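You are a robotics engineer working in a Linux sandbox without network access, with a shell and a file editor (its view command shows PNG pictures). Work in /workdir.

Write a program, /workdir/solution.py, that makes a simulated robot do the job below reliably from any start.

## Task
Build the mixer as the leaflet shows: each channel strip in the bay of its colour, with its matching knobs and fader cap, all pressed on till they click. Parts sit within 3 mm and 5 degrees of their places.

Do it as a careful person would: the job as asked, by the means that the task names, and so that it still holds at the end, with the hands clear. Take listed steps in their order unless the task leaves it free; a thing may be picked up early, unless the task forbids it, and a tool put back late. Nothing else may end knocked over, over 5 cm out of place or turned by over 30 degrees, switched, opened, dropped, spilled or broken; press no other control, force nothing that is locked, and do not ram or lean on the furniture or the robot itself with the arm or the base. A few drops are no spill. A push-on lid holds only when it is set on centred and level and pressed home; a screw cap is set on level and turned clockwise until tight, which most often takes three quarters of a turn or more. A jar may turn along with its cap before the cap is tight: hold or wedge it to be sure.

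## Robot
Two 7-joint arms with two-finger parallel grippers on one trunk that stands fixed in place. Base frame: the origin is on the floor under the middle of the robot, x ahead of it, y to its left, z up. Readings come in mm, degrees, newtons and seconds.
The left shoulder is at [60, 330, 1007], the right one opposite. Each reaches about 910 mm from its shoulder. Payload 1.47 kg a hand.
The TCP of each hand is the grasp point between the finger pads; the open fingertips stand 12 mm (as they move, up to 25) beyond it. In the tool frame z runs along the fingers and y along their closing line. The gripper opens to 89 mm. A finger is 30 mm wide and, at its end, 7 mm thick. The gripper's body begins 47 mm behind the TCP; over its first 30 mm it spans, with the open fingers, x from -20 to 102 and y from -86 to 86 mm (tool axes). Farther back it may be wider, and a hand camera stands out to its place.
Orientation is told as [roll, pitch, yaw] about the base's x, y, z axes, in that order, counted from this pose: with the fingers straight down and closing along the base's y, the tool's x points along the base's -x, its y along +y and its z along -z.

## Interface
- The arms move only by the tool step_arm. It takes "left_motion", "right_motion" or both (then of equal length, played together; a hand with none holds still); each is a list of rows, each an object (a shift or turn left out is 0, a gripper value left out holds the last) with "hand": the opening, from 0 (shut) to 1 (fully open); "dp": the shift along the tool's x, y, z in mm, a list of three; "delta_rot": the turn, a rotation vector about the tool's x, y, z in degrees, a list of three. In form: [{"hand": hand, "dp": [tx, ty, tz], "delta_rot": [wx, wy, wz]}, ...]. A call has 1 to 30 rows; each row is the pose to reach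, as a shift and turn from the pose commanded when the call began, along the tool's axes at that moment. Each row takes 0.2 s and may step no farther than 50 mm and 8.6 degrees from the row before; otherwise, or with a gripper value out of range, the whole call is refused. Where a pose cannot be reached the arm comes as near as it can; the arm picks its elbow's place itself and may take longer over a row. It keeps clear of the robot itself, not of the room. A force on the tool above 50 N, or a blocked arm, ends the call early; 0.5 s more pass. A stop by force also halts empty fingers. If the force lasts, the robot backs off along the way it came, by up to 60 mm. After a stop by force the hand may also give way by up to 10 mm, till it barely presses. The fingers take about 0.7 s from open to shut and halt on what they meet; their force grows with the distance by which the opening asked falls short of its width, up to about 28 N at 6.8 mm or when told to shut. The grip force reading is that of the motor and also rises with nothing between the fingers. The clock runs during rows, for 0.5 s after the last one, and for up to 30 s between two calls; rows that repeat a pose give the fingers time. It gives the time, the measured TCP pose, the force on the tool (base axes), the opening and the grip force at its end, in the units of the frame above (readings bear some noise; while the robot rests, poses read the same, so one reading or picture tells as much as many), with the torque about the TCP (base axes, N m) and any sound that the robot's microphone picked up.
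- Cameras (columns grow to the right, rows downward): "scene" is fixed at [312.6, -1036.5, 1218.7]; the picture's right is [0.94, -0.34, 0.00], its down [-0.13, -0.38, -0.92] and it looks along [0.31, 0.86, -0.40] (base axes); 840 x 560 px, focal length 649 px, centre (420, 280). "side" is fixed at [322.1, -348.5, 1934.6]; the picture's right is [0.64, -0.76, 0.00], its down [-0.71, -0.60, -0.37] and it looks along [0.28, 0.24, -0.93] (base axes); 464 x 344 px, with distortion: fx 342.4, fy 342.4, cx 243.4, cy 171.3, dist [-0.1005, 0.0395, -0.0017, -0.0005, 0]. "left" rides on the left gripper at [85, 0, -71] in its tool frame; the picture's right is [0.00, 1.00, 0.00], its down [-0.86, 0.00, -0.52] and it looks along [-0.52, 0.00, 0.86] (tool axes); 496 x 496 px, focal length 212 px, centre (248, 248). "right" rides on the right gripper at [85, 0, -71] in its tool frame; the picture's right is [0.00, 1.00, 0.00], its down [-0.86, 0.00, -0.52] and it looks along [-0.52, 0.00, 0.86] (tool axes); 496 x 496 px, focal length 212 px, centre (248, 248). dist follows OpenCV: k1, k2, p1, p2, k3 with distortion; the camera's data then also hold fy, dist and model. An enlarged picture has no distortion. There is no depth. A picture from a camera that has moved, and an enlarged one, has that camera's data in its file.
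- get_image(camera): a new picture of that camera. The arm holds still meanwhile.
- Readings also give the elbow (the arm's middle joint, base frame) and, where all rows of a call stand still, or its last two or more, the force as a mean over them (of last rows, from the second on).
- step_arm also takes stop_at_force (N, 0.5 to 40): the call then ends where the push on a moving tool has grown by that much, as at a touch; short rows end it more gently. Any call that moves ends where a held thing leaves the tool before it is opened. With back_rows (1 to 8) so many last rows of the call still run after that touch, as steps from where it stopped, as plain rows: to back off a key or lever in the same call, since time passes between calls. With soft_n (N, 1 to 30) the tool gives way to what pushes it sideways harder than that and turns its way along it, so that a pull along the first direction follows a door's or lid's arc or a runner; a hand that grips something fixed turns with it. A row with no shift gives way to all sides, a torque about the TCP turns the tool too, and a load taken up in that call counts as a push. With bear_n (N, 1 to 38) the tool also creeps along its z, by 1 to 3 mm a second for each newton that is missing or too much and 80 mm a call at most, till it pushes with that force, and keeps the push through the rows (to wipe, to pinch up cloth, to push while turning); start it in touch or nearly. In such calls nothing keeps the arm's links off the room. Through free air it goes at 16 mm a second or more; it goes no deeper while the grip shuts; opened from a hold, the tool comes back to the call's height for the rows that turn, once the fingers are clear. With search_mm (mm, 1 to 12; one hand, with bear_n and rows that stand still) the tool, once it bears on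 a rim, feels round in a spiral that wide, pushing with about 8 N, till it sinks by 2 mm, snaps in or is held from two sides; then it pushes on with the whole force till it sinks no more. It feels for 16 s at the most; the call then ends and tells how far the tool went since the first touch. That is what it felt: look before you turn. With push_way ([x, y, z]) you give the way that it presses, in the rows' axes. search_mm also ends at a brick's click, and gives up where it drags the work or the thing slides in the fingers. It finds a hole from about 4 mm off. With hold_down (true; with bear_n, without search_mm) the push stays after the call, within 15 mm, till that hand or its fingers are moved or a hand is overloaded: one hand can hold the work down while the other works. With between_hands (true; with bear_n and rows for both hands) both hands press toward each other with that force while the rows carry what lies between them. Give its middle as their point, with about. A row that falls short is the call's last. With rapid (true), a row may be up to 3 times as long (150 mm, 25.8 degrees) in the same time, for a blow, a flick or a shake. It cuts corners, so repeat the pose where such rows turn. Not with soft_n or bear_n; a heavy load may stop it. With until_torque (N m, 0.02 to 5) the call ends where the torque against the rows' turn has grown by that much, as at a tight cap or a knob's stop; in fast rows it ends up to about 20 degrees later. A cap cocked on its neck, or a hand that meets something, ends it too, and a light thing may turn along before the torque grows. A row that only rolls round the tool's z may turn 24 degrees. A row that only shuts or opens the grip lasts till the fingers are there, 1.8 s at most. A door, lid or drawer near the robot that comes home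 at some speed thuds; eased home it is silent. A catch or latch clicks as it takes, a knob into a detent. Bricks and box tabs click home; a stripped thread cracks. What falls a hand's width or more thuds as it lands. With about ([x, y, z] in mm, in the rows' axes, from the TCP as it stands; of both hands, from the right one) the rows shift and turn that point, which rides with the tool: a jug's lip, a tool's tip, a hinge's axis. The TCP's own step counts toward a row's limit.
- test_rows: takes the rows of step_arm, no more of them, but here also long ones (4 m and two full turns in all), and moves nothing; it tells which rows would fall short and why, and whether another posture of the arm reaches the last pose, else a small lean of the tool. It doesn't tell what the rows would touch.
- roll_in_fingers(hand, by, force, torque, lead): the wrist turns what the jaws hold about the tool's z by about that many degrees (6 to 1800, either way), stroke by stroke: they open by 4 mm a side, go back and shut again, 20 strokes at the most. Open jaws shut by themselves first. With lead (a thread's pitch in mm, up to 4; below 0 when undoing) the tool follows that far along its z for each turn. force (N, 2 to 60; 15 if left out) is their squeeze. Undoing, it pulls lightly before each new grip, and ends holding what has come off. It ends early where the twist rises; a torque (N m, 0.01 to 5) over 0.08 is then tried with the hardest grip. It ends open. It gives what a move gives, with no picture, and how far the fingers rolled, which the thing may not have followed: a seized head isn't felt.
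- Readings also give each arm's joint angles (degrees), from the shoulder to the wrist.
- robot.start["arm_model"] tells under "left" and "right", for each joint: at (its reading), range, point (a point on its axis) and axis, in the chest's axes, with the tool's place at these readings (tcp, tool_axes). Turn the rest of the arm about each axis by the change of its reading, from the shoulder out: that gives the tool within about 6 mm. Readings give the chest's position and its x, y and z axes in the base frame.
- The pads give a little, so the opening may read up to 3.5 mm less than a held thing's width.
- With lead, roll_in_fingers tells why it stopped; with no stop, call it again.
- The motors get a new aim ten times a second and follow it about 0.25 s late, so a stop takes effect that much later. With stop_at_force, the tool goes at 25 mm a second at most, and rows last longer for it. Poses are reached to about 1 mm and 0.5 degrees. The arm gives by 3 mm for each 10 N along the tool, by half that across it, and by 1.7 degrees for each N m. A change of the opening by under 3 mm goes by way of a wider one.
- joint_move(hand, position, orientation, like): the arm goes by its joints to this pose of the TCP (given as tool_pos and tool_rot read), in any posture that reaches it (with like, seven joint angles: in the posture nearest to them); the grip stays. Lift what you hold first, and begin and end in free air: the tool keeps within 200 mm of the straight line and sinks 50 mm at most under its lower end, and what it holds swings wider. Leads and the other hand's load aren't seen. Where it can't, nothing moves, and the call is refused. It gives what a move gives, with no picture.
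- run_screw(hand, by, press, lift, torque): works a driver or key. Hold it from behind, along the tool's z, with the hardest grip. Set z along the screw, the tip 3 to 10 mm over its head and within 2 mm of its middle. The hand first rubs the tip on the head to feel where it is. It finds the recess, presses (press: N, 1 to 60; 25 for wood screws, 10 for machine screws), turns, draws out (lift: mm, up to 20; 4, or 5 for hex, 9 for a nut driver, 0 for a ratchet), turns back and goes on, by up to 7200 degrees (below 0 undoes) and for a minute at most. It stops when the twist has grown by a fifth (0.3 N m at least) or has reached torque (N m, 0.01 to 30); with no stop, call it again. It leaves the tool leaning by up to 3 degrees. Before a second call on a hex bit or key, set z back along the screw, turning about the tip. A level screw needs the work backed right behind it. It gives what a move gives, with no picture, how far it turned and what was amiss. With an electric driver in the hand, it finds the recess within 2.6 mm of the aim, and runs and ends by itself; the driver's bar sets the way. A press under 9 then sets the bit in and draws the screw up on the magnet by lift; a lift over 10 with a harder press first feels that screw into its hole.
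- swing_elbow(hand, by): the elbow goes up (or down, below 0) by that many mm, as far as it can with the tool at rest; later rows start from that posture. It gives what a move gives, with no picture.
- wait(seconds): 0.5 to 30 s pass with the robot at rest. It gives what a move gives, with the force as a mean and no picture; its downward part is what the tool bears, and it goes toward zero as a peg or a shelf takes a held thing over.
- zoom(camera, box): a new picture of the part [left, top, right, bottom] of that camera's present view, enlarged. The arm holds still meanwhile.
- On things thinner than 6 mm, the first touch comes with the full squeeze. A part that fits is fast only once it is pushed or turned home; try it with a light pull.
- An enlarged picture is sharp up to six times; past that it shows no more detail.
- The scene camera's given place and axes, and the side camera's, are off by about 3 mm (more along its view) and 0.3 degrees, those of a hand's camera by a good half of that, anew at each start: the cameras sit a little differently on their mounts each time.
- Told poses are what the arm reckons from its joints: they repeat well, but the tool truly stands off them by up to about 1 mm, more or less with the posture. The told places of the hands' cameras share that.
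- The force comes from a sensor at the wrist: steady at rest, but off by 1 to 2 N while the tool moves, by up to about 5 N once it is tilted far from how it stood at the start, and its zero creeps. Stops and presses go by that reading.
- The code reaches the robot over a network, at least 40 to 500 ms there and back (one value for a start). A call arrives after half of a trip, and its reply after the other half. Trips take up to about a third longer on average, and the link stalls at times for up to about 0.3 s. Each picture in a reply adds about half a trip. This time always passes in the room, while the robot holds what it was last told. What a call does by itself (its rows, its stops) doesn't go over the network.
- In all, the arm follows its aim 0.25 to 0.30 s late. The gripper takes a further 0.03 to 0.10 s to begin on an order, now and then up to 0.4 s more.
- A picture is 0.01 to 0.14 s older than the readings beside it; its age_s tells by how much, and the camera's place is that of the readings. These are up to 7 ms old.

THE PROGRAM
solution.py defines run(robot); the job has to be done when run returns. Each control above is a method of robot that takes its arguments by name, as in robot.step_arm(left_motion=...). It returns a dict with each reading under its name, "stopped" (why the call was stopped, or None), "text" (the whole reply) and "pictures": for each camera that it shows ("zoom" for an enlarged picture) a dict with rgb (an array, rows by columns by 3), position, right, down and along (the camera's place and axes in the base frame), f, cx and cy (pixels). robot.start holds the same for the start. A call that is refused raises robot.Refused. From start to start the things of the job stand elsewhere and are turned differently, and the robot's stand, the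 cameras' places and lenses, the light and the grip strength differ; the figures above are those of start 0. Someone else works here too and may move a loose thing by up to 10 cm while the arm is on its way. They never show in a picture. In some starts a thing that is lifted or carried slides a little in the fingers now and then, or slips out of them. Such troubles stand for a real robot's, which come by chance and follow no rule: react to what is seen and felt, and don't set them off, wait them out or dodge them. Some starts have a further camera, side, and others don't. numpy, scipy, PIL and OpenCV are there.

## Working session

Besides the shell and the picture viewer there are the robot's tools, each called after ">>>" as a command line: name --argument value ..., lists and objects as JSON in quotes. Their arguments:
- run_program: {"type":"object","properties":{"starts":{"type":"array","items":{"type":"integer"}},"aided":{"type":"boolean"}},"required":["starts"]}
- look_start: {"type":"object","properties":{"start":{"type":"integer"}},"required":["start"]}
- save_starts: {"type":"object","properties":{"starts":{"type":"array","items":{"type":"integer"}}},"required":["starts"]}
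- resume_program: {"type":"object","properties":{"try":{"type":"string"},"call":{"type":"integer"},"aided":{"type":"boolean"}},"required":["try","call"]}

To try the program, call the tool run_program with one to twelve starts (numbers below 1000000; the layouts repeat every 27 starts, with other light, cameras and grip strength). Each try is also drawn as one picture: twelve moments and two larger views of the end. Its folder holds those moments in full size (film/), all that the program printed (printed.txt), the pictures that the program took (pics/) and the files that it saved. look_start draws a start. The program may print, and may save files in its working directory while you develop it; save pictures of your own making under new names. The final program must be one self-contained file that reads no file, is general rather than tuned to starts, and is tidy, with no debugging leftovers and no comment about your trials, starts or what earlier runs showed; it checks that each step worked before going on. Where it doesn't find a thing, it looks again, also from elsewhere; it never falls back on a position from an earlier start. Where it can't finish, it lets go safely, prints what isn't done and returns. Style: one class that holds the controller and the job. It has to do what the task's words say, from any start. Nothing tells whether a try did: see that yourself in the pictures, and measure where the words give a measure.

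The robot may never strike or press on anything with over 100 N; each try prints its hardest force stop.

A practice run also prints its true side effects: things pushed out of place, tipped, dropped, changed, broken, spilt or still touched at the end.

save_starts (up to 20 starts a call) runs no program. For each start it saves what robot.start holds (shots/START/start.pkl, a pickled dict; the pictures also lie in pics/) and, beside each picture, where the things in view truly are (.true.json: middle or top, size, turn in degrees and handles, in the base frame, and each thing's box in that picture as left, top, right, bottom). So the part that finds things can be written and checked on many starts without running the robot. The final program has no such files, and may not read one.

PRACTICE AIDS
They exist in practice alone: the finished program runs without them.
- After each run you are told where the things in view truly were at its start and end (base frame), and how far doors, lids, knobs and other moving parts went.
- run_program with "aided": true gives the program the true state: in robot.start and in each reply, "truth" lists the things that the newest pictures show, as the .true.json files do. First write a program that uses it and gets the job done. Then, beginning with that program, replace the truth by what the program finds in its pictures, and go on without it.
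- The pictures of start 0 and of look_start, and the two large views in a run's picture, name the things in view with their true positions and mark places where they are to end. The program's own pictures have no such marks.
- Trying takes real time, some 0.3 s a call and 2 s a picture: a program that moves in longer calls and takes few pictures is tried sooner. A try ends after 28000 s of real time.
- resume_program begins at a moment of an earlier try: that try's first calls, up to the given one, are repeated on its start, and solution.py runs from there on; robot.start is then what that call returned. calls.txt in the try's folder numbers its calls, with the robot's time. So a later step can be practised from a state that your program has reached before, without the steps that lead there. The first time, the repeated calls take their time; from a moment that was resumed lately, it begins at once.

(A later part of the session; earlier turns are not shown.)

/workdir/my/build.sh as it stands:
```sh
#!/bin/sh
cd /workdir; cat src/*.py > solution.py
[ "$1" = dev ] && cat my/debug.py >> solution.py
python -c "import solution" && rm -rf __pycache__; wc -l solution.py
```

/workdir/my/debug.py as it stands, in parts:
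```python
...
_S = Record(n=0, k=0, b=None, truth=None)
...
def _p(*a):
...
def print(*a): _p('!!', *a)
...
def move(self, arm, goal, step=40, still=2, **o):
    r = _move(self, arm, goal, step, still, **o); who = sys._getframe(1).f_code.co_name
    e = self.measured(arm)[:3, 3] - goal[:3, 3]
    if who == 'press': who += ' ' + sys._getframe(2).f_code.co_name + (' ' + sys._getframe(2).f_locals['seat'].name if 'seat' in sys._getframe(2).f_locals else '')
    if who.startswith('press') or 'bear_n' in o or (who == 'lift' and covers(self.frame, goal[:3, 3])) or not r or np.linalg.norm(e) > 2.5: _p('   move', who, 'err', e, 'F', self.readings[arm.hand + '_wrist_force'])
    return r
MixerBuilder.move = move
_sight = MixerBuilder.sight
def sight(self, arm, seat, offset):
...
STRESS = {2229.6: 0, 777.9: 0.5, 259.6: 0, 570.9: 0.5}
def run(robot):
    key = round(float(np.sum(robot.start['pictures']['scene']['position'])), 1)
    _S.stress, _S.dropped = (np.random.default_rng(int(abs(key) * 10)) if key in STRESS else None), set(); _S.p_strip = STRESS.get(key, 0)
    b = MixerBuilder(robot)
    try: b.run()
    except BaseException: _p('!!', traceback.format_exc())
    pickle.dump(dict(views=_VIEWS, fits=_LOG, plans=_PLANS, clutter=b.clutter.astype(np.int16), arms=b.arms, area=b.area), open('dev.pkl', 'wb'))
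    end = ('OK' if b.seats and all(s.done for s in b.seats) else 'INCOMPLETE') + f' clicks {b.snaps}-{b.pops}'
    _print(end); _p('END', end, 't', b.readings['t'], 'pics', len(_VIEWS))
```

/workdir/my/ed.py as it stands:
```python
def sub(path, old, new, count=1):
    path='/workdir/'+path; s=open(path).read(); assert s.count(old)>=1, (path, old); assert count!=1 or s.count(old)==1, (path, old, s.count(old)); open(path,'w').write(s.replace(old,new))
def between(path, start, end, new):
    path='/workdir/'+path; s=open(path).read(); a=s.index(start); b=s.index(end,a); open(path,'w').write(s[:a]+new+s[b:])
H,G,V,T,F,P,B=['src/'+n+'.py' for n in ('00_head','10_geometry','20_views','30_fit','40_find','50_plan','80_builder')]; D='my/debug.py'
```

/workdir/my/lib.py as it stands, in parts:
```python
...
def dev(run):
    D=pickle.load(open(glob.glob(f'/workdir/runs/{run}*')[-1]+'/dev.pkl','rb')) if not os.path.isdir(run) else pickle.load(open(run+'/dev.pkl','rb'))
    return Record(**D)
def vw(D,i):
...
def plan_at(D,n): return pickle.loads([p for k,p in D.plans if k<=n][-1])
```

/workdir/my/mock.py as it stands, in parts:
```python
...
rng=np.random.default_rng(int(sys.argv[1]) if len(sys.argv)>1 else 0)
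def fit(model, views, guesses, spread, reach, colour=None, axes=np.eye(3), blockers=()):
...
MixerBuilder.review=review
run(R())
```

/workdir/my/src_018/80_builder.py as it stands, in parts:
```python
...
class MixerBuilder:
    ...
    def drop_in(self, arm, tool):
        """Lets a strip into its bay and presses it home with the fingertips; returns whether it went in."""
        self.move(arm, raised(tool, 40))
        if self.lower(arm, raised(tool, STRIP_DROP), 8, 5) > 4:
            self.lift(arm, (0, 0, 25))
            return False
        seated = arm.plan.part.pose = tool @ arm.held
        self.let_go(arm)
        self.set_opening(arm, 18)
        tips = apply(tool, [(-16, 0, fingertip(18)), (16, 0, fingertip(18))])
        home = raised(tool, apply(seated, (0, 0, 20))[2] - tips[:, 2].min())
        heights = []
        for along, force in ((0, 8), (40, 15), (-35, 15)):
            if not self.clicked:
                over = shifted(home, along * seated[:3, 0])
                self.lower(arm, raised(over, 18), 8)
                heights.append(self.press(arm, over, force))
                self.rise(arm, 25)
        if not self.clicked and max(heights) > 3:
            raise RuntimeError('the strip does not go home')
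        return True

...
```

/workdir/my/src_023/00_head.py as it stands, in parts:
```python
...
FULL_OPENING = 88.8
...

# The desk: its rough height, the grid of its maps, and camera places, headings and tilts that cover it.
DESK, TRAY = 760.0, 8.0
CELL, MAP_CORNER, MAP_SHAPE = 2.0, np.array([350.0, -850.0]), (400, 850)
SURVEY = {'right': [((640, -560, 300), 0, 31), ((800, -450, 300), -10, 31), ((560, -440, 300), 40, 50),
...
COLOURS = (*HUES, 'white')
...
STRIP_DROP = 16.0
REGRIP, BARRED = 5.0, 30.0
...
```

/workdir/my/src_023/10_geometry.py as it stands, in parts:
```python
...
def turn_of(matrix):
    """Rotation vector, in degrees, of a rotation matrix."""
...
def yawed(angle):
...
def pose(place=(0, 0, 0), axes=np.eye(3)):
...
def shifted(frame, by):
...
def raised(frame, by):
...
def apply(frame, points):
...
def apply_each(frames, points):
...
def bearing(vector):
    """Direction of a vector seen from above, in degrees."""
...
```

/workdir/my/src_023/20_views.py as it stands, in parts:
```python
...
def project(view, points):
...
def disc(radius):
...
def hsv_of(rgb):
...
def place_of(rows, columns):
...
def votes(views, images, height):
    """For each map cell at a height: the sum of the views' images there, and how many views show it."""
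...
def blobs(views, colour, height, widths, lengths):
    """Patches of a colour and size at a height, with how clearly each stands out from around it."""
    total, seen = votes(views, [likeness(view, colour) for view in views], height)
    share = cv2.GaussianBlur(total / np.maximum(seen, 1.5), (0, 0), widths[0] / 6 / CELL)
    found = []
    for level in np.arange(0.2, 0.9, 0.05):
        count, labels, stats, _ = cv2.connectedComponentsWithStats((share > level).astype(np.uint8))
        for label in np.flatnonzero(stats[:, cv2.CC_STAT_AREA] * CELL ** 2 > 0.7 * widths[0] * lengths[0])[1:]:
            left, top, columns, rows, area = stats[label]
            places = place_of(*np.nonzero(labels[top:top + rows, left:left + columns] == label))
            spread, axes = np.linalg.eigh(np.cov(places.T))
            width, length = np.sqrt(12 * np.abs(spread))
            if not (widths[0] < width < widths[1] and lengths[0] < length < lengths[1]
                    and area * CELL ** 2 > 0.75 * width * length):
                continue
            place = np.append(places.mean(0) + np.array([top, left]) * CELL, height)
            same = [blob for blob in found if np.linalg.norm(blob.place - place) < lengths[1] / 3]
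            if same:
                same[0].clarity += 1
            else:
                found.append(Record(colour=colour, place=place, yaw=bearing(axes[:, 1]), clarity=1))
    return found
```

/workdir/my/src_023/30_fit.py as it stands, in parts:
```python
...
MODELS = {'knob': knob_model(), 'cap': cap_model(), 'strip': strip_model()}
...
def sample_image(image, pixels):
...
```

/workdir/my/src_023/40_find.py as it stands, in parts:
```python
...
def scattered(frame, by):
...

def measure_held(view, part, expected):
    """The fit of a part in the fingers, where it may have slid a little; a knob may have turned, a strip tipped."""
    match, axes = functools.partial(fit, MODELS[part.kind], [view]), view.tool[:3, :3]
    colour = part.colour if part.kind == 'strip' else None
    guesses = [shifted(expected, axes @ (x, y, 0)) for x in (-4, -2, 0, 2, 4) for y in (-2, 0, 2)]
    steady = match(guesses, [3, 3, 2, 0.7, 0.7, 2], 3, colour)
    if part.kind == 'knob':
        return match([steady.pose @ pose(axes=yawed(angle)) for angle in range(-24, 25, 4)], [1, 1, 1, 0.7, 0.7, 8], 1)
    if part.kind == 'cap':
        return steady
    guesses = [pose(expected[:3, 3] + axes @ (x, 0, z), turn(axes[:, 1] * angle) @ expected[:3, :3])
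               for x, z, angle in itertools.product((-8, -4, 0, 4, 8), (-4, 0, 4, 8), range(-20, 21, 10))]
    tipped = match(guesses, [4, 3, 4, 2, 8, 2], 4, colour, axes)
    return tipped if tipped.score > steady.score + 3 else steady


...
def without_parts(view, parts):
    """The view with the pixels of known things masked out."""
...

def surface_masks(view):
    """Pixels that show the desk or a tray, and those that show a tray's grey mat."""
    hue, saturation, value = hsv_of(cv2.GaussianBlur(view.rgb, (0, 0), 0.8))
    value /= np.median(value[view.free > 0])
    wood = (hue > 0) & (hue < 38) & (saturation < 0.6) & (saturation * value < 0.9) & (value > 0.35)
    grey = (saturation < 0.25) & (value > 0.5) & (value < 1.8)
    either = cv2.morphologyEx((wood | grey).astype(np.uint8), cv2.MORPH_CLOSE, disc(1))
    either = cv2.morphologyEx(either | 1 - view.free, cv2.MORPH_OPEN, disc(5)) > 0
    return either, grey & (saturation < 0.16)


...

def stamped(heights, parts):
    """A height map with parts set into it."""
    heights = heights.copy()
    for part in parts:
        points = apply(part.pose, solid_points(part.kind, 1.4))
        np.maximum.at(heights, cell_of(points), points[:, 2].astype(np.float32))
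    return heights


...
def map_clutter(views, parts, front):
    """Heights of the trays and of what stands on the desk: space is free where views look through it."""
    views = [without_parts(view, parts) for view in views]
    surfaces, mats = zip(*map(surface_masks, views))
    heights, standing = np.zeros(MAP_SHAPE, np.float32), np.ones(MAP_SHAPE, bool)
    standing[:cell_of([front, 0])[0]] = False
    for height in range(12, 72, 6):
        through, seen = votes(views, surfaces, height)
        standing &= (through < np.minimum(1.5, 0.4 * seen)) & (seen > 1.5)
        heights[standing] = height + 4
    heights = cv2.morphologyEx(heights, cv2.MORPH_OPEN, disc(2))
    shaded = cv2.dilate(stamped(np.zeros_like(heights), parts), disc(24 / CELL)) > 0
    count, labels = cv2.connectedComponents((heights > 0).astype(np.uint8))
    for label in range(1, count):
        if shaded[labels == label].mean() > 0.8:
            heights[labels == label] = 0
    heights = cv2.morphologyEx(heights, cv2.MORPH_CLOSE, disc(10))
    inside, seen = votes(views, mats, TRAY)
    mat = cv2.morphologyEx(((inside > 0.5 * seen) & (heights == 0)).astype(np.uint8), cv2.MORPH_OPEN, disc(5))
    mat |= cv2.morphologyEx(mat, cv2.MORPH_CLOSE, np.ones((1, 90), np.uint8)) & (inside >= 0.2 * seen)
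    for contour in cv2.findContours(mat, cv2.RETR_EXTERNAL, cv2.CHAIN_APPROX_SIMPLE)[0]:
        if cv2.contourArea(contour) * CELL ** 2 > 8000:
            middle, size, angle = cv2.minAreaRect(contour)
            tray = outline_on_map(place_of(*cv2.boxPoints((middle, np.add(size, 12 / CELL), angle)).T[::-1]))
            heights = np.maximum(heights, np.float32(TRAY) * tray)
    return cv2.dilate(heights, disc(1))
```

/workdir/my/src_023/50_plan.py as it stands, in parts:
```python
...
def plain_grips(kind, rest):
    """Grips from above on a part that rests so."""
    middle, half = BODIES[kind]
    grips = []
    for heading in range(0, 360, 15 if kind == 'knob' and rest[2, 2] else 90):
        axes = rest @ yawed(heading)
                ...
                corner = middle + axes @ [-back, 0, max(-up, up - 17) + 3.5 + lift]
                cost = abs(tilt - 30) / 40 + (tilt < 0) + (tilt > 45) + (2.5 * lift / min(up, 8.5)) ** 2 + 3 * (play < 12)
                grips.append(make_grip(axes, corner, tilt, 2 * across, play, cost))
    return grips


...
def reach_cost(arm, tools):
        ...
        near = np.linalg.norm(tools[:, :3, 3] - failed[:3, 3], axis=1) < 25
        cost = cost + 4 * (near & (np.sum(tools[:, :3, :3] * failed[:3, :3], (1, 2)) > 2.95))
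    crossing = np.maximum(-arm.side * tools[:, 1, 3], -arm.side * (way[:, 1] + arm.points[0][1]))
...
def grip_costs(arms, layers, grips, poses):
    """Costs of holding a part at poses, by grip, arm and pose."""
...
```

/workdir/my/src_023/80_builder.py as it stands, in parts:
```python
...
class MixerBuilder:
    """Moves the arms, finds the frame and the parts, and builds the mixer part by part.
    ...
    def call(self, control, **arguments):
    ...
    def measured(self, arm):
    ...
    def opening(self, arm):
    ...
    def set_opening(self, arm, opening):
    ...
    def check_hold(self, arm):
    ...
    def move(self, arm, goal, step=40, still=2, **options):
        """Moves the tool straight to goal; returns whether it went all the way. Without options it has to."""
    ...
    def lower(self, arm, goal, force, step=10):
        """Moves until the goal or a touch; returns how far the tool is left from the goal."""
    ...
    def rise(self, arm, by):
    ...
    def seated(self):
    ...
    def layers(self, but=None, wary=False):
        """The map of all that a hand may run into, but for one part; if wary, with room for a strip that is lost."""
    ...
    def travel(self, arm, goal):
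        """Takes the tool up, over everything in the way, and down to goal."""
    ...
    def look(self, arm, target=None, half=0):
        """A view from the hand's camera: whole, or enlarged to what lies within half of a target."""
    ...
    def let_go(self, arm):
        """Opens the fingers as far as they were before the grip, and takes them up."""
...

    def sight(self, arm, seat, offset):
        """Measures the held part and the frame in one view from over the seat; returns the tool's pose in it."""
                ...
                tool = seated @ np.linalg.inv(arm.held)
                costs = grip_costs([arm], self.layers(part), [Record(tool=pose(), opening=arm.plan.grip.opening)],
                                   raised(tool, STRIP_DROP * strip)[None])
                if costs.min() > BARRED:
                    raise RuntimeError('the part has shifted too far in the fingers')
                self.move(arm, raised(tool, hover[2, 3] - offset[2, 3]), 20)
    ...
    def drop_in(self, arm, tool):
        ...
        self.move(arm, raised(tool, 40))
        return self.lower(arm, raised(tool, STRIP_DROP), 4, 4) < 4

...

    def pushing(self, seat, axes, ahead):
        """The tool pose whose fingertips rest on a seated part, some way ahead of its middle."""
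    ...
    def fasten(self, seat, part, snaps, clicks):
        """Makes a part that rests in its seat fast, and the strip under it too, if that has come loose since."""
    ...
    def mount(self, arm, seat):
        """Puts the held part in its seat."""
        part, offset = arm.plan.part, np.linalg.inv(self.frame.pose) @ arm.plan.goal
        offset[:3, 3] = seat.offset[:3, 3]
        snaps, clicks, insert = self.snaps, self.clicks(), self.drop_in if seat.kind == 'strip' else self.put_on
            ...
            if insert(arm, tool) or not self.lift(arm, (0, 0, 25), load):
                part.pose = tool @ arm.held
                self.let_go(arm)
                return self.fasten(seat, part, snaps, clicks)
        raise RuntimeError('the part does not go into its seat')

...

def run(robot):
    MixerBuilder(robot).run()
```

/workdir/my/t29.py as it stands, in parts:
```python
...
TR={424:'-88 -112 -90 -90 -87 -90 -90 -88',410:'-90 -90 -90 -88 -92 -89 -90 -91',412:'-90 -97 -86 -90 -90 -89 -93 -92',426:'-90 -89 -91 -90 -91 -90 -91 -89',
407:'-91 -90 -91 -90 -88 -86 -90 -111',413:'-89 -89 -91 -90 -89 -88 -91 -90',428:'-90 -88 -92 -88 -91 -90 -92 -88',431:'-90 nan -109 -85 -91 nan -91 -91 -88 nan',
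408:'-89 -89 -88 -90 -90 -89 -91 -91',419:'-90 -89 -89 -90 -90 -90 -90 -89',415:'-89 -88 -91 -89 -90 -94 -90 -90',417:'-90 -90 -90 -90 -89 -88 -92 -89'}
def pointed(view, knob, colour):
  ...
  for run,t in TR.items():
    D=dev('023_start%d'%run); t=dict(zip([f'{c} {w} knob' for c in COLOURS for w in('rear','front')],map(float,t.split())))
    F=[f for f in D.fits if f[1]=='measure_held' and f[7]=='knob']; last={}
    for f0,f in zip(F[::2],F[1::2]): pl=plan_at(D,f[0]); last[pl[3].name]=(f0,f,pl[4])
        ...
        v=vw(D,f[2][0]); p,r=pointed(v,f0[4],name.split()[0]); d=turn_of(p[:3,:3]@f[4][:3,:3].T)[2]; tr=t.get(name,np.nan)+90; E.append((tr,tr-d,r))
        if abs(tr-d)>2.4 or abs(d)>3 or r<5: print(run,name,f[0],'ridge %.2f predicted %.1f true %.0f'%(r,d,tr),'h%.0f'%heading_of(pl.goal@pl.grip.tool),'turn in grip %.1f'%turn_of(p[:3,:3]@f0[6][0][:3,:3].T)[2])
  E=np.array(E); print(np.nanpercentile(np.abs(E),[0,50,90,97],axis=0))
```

View /workdir/my/o.png

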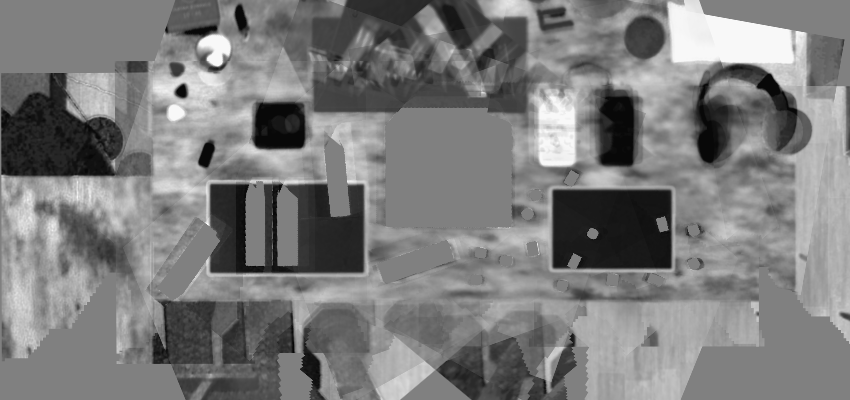

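```bash
cd /workdir/my; cat > e31.py <<'E'
from ed import *
sub(H,"""DESK, TRAY = 760.0, 8.0
""","""DESK, TRAY, TRAY_SIZES = 760.0, 8.0, ((172, 252), (190, 320))
""")
sub(H,"# The desk: its rough height, the grid of its maps, and camera places, headings and tilts that cover it.",
"# The desk: its rough height, its trays, the grid of its maps, and camera places, headings and tilts that cover it.")
sub(V,"count, labels, stats, _ = cv2.connectedComponentsWithStats","_, labels, stats, _ = cv2.connectedComponentsWithStats")
between(F,"def surface_masks","def stamped",'''def surface_mask(view):
    """Pixels that show the desk's wood or a tray's grey mat."""
    hue, saturation, value = hsv_of(cv2.GaussianBlur(view.rgb, (0, 0), 0.8))
    value /= np.median(value[view.free > 0])
    wood = (hue > 0) & (hue < 38) & (saturation < 0.6) & (saturation * value < 0.9) & (value > 0.35)
    grey = (saturation < 0.25) & (value > 0.5) & (value < 1.8)
    either = cv2.morphologyEx((wood | grey).astype(np.uint8), cv2.MORPH_CLOSE, disc(1))
    return cv2.morphologyEx(either | 1 - view.free, cv2.MORPH_OPEN, disc(5)) > 0


def warmth(view):
    """How much warmer in colour each pixel is than the picture's usual one."""
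    red, _, blue = cv2.split(cv2.GaussianBlur(view.rgb.astype(np.float32), (0, 0), 0.8) + 10)
    level = np.log(red / blue)
    return np.clip(level - np.median(level[view.free > 0]), -0.4, 0.4)


def depth_within(size, angle, offsets):
    """How far inside a turned rectangle lie places that are given from its middle."""
    return np.min(np.divide(size, 2) - np.abs(offsets @ yawed(angle)[:2, :2]), -1)


def map_trays(views):
    """The map cells of the trays: rectangles of their sizes with a warm rim around a cool mat."""
    total, seen = votes(views, map(warmth, views), TRAY)
    trays, places = np.zeros(MAP_SHAPE, bool), place_of(*np.indices(MAP_SHAPE))
    for size in TRAY_SIZES:
        warm, matches = total / np.maximum(seen, 1) * ~trays, []
        for angle in np.arange(-30, 30.1, 1.5):
            depth = depth_within(size, angle, places[:191, :191] - places[95, 95])
            rim, mat = (depth > 0) & (depth < 6), (depth > 8) & (depth < 20)
            contrast = cv2.filter2D(warm, -1, rim / rim.sum() - mat / mat.sum(), borderType=cv2.BORDER_CONSTANT)
            matches.append((contrast.max(), angle, np.unravel_index(contrast.argmax(), MAP_SHAPE)))
        contrast, angle, cell = max(matches)
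        if contrast > 0.15:
            trays |= depth_within(size, angle, places - places[cell]) > 0
    return trays


''')
sub(F,"    surfaces, mats = zip(*map(surface_masks, views))\n","    surfaces = [surface_mask(view) for view in views]\n")
between(F,"    inside, seen = votes(views, mats, TRAY)","    return cv2.dilate(heights, disc(1))","")
sub(F,"    return cv2.dilate(heights, disc(1))","    return cv2.dilate(np.maximum(heights, np.float32(TRAY) * map_trays(views)), disc(1))")
sub(F,"def measure_held(",'''def pointed(view, knob, widest):
    """A knob's pose, turned by up to widest so that its x lies along its pointer: a line unlike both of its sides."""
    image = cv2.GaussianBlur(cv2.cvtColor(view.rgb.astype(np.float32) / 255, cv2.COLOR_RGB2Lab), (0, 0), 1.0)
    turns = np.array([knob @ pose(axes=yawed(angle)) for angle in np.arange(-widest, widest, 0.5)])
    across, aside, along = np.meshgrid([-0.85, -0.45, 0.45, 0.85], np.arange(-0.8, 0.81, 0.1),
                                       np.arange(1.8, 6.3, 0.2), indexing='ij')
    lines = np.stack([along, across + aside, np.full_like(along, 8.7)], -1)
    samples = sample_image(image, project(view, apply_each(turns, lines.reshape(-1, 3))))
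    a, b, c, d = np.moveaxis(samples.reshape(len(turns), *lines.shape), 1, 0)
    ridge = np.sqrt(np.clip((a - b) * (d - c), 0, None).sum(-1)).mean(-1)
    return turns[ridge.max(1).argmax()]


def measure_held(''')
sub(F,"""        return match([steady.pose @ pose(axes=yawed(angle)) for angle in range(-24, 25, 4)], [1, 1, 1, 0.7, 0.7, 8], 1)
    if part.kind == 'cap':
""","""        steady.pose = pointed(view, steady.pose, 45)
    if part.kind != 'strip':
""")
sub(P,"""                cost = abs(tilt - 30) / 40 + (tilt < 0) + (tilt > 45) + (2.5 * lift / min(up, 8.5)) ** 2 + 3 * (play < 12)
""","""                cost = abs(tilt - 30) / 40 + (tilt < 0) + (tilt > 45)
                cost += (2.5 * lift / min(up, 8.5)) ** 2 + 3 * (play < 12)
""")
sub(P,"""        cost = cost + 4 * (near & (np.sum(tools[:, :3, :3] * failed[:3, :3], (1, 2)) > 2.95))""",
"""        cost = cost + near * np.interp(np.sum(tools[:, :3, :3] * failed[:3, :3], (1, 2)), [2.5, 2.95], [0, 4])""")
sub(B,"        return self.lower(arm, raised(tool, STRIP_DROP), 4, 4) < 4","        return any(self.lower(arm, raised(tool, STRIP_DROP), force, 4) < 4 for force in (4, 9))")
E
python e31.py; cat > t32.py <<'E'
from lib import *
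import t29
src=open('/workdir/src/40_find.py').read().replace("        if contrast > 0.15:","        print('%.2f'%contrast,angle,places[cell]-FR,end=' | ')\n        if contrast > 0.15:"); exec(src)
for r in sorted(glob.glob('/workdir/runs/02[13]_*')):
    if not os.path.exists(r+'/dev.pkl') or os.path.getsize(r+'/dev.pkl')>1e8: continue
    D=dev(r); fr,seats,loose,_,_=pickle.loads(D.plans[0][1]); FR=fr.pose[:2,3].round()
    V=[without_parts(vw(D,i),[fr]+loose) for i in range(12)]; t=time.time(); print(r[-3:],end=' '); map_trays(V); print('%.1fs'%(time.time()-t))
E=[]
for run,t in t29.TR.items():
    D=dev('023_start%d'%run); t=dict(zip([f'{c} {w} knob' for c in COLOURS for w in('rear','front')],map(float,t.split())))
    F=[f for f in D.fits if f[1]=='measure_held' and f[7]=='knob']; last={}
    for f0,f in zip(F[::2],F[1::2]): pl=plan_at(D,f[0]); last[pl[3].name]=(f0,f,pl[4])
    for name,(f0,f,pl) in last.items():
        v=vw(D,f[2][0]); t0=time.time(); p=pointed(v,f0[4],180); t0=time.time()-t0; d=turn_of(p[:3,:3]@f[4][:3,:3].T)[2]; tr=t.get(name,np.nan)+90; E.append((tr,tr-d,t0))
        if abs(tr-d)>2.9 or abs(d)>5: print(run,name,f[0],'predicted %.1f true %.0f'%(d,tr))
print(np.nanpercentile(np.abs(E),[0,50,90,97],axis=0))
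E
python t32.py
```

```text
303 0.40 -3.0 [ -76. -329.] | 0.22 7.5 [-100.  353.] | 0.9s
313 0.43 0.0 [ -90. -326.] | 0.31 4.5 [-116.  302.] | 0.8s
318 0.43 0.0 [ -79. -322.] | 0.30 0.0 [-91. 326.] | 0.8s
326 0.46 0.0 [ -89. -325.] | 0.28 -1.5 [-91. 313.] | 0.8s
328 0.43 0.0 [ -90. -324.] | 0.32 1.5 [-92. 356.] | 0.8s
332 0.38 0.0 [ -91. -325.] | 0.35 -3.0 [-89. 315.] | 0.8s
333 0.44 0.0 [ -90. -326.] | 0.28 4.5 [-90. 312.] | 0.8s
336 0.48 0.0 [ -89. -323.] | 0.30 -7.5 [-103.  337.] | 0.8s
407 0.48 0.0 [ -90. -325.] | 0.29 -1.5 [-90. 313.] | 0.8s
408 0.44 0.0 [-101. -319.] | 0.32 1.5 [-95. 309.] | 0.8s
410 0.46 0.0 [ -89. -324.] | 0.32 0.0 [-91. 324.] | 0.8s
412 0.45 0.0 [ -91. -326.] | 0.37 0.0 [-89. 324.] | 0.8s
413 0.42 0.0 [ -89. -326.] | 0.35 -3.0 [-89. 314.] | 0.8s
415 0.43 0.0 [ -89. -325.] | 0.30 -1.5 [-101.  341.] | 0.8s
417 0.47 0.0 [ -89. -324.] | 0.30 -7.5 [-103.  336.] | 0.8s
419 0.46 0.0 [ -91. -325.] | 0.29 0.0 [-113.  313.] | 0.8s
424 0.44 -1.5 [ -82. -310.] | 0.35 -1.5 [-120.  304.] | 0.8s
426 0.42 0.0 [ -79. -324.] | 0.29 0.0 [-91. 324.] | 0.8s
428 0.46 0.0 [ -89. -325.] | 0.35 0.0 [-107.  325.] | 1.0s
431 0.43 -3.0 [ -79. -321.] | 0.29 -6.0 [-105.  319.] | 0.9s
424 green rear knob 367 predicted -0.6 true 3
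424 red front knob 490 predicted -22.4 true -22
412 red front knob 422 predicted -6.0 true -7
407 green front knob 673 predicted -0.3 true 4
407 blue front knob 695 predicted -0.0 true -21
413 red rear knob 391 predicted -2.6 true 1
431 yellow rear knob 378 predicted -19.0 true -19
431 yellow front knob 582 predicted 5.1 true 5
[[0.   0.03 0.04]
 [1.   0.6  0.05]
 [2.6  2.14 0.05]
 [9.16 3.59 0.05]]
```

```bash
cd /workdir/my; cat > e32.py <<'E'
from ed import *
sub(B,"""                costs = grip_costs([arm], self.layers(part), [Record(tool=pose(), opening=arm.plan.grip.opening)],
                                   raised(tool, STRIP_DROP * strip)[None])
                if costs.min() > BARRED:
""","""                if self.barred(arm.plan, raised(tool, STRIP_DROP * strip)):
""")
sub(B,"    def sight(self, arm, seat, offset):",'''    def barred(self, plan, tool):
        """Whether a tool pose is out of reach, or leaves the opened fingers no room."""
        grip = Record(tool=pose(), opening=plan.grip.opening)
        return grip_costs([plan.arm], self.layers(plan.part), [grip], tool[None]).min() > BARRED

    def sight(self, arm, seat, offset):''')
sub(B,"    def pushing(self, seat, axes, ahead):",'''    def straighten(self, plan, tool, seated):
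        """Looks at a knob that was let go on its shaft at a tool pose, and turns it till its pointer is to the rear."""
        for _ in range(3):
            view = self.look(plan.arm, seated[:3, 3], 24)
            found = fit(MODELS['knob'], [view], scattered(seated, 1.5), [2, 2, 2, 0.5, 0.5, 2], 2)
            error = bearing(pointed(view, found.pose, 180)[:3, 0] @ seated[:3, :3])
            goal = seated @ pose(axes=yawed(np.clip(-error, -25, 25))) @ np.linalg.inv(seated) @ tool
            if found.quality < 0.5 or abs(error) < 4.5 or self.barred(plan, goal):
                return
            if self.lower(plan.arm, tool, 5, 6) < 4:
                self.set_opening(plan.arm, 0)
                self.move(plan.arm, goal, until_torque=0.3)
                self.set_opening(plan.arm, plan.grip.opening)
                tool = self.measured(plan.arm)
            self.rise(plan.arm, 25)

    def pushing(self, seat, axes, ahead):''')
sub(B,"""        part, offset = arm.plan.part, np.linalg.inv(self.frame.pose) @ arm.plan.goal
""","""        plan, offset = arm.plan, np.linalg.inv(self.frame.pose) @ arm.plan.goal
""")
sub(B,"""                part.pose = tool @ arm.held
                self.let_go(arm)
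                return self.fasten(seat, part, snaps, clicks)
""","""                plan.part.pose = tool @ arm.held
                self.let_go(arm)
                if seat.kind == 'knob':
                    self.straighten(plan, tool, self.frame.pose @ offset)
                return self.fasten(seat, plan.part, snaps, clicks)
""")
between(D,"_sight = MixerBuilder.sight","def run(robot)",'''_pointed = pointed
def pointed(view, knob, widest):
    r = _pointed(view, knob, widest); _p('   pointer', sys._getframe(1).f_code.co_name, '%.1f' % turn_of(r[:3, :3] @ knob[:3, :3].T)[2], 'yaw %.1f' % bearing(r[:3, 0])); return r
def _drop(self, arm, why):
    R = _S.stress; _S.count = None; _S.drops += 1
    v = arm.commanded[:3, :3].T @ (yawed(R.uniform(0, 360)) @ [R.uniform(0, 8), 0, 0])
    w = min(1, (self.opening(arm) + 10) / FULL_OPENING)
    self.call('step_arm', **{arm.hand + '_motion': [{'dp': (v * k).tolist(), 'hand': w} for k in (1, 2, 3, 3)]})
    arm.commanded = self.measured(arm); self.set_opening(arm, 0)
    _p('!! STRESS drop', why, arm.plan.part.colour, arm.plan.part.kind, (arm.commanded @ arm.held)[:3, 3], 'in frame', apply(np.linalg.inv(self.frame.pose), (arm.commanded @ arm.held)[:3, 3])); self.check_hold(arm)
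_sight = MixerBuilder.sight
def sight(self, arm, seat, offset):
    R = _S.stress
    if R is not None and seat.name not in _S.dropped and _S.drops < 5 and R.random() < (0.1 if seat.kind == 'strip' else 0.2):
        _S.dropped.add(seat.name)
        st = seat.kind == 'strip'; d = np.array([R.uniform(-25, 25), R.uniform(-60, 60), 0]) * (R.random() < 0.5)
        h = shifted(offset, d + ([0, 0, 58] if st else [0, 42 * arm.side * (R.random() < .7), 32])); h[1, 3] = np.clip(h[1, 3], -126, 126)
        self.travel(arm, self.frame.pose @ h @ np.linalg.inv(arm.held))
        _drop(self, arm, 'over')
    if R is not None and seat.kind == 'knob' and seat.name not in _S.turned and R.random() < 0.15:
        _S.turned.add(seat.name); a = R.choice([-1, 1]) * R.uniform(8, 22); offset = offset @ pose(axes=yawed(a)); _p('!! STRESS turn', seat.name, round(a))
    return _sight(self, arm, seat, offset)
MixerBuilder.sight = sight
''')
between(D,"    key = round(","    b = MixerBuilder",'''    key = round(float(np.sum(robot.start['pictures']['scene']['position'])), 1)
    _S.stress, _S.dropped, _S.turned, _S.drops = (np.random.default_rng(int(abs(key) * 10)) if robot.start.get('truth') else None), set(), set(), 0
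''')
sub(D,"if who.startswith('press') or","if who.startswith(('press', 'straighten')) or")
E
python e32.py; cd ..; sh my/build.sh dev; cd my; python lint.py; python - <<'E'
s=open('mock.py').read()
s=s.replace("run(R())","r=R(); r.start['truth']=[1] if len(sys.argv)>2 else None\n_pointed=lambda v,k,w:k@pose(axes=yawed(rng.normal(0,4)))\nrun(r)")
open('mock.py','w').write(s)
E
python mock.py 1 s;  grep -E '!!|END|Error|File|straighten err' /tmp/mock/log.txt | head -30; python - <<'E'
from lib import *
for r in sorted(glob.glob('/workdir/runs/023_*'))[:2]:
    D=dev(r); fr,seats,loose,_,_=pickle.loads(D.plans[0][1]); h=map_clutter([vw(D,i) for i in range(12)],[fr]+loose,D.area[0][0]-25); print(h.dtype,(h==8).sum()*4)
E
```

```text
1706 solution.py
unused globals {'run'}
undefined attrs set()
unused {'run', '__init__'}
OK clicks 22-2
[197]    move straighten err [ 0. -0.  0.] F [0.0, 0.0, 0.0]
[218] !! STRESS drop over blue knob [ 796.  -218.    87.9] in frame [  62.8 -119.1   46. ]
[218] !! blue rear knob: the part is not in the fingers as it should be
[269]    move straighten err [ 0.  0. -0.] F [0.0, 0.0, 0.0]
[363] !! STRESS drop over green knob [ 769.  -193.2   88. ] in frame [ 35.9 -94.2  46. ]
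[363] !! green front knob: the part is not in the fingers as it should be
[559] !! The mixer is built.
[559] END OK clicks 22-2 t 1006.1999999999898 pics 70
float32 107016
float32 107016
```

```bash
cd /workdir; sed -i "s/_S.drops < 5 and R.random() < (0.1 if seat.kind == 'strip' else 0.2)/_S.drops < 6 and R.random() < (0.12 if seat.kind == 'strip' else 0.26)/" my/debug.py; sh my/build.sh dev; cp -r src my/src_024
```

```text
1706 solution.py
```

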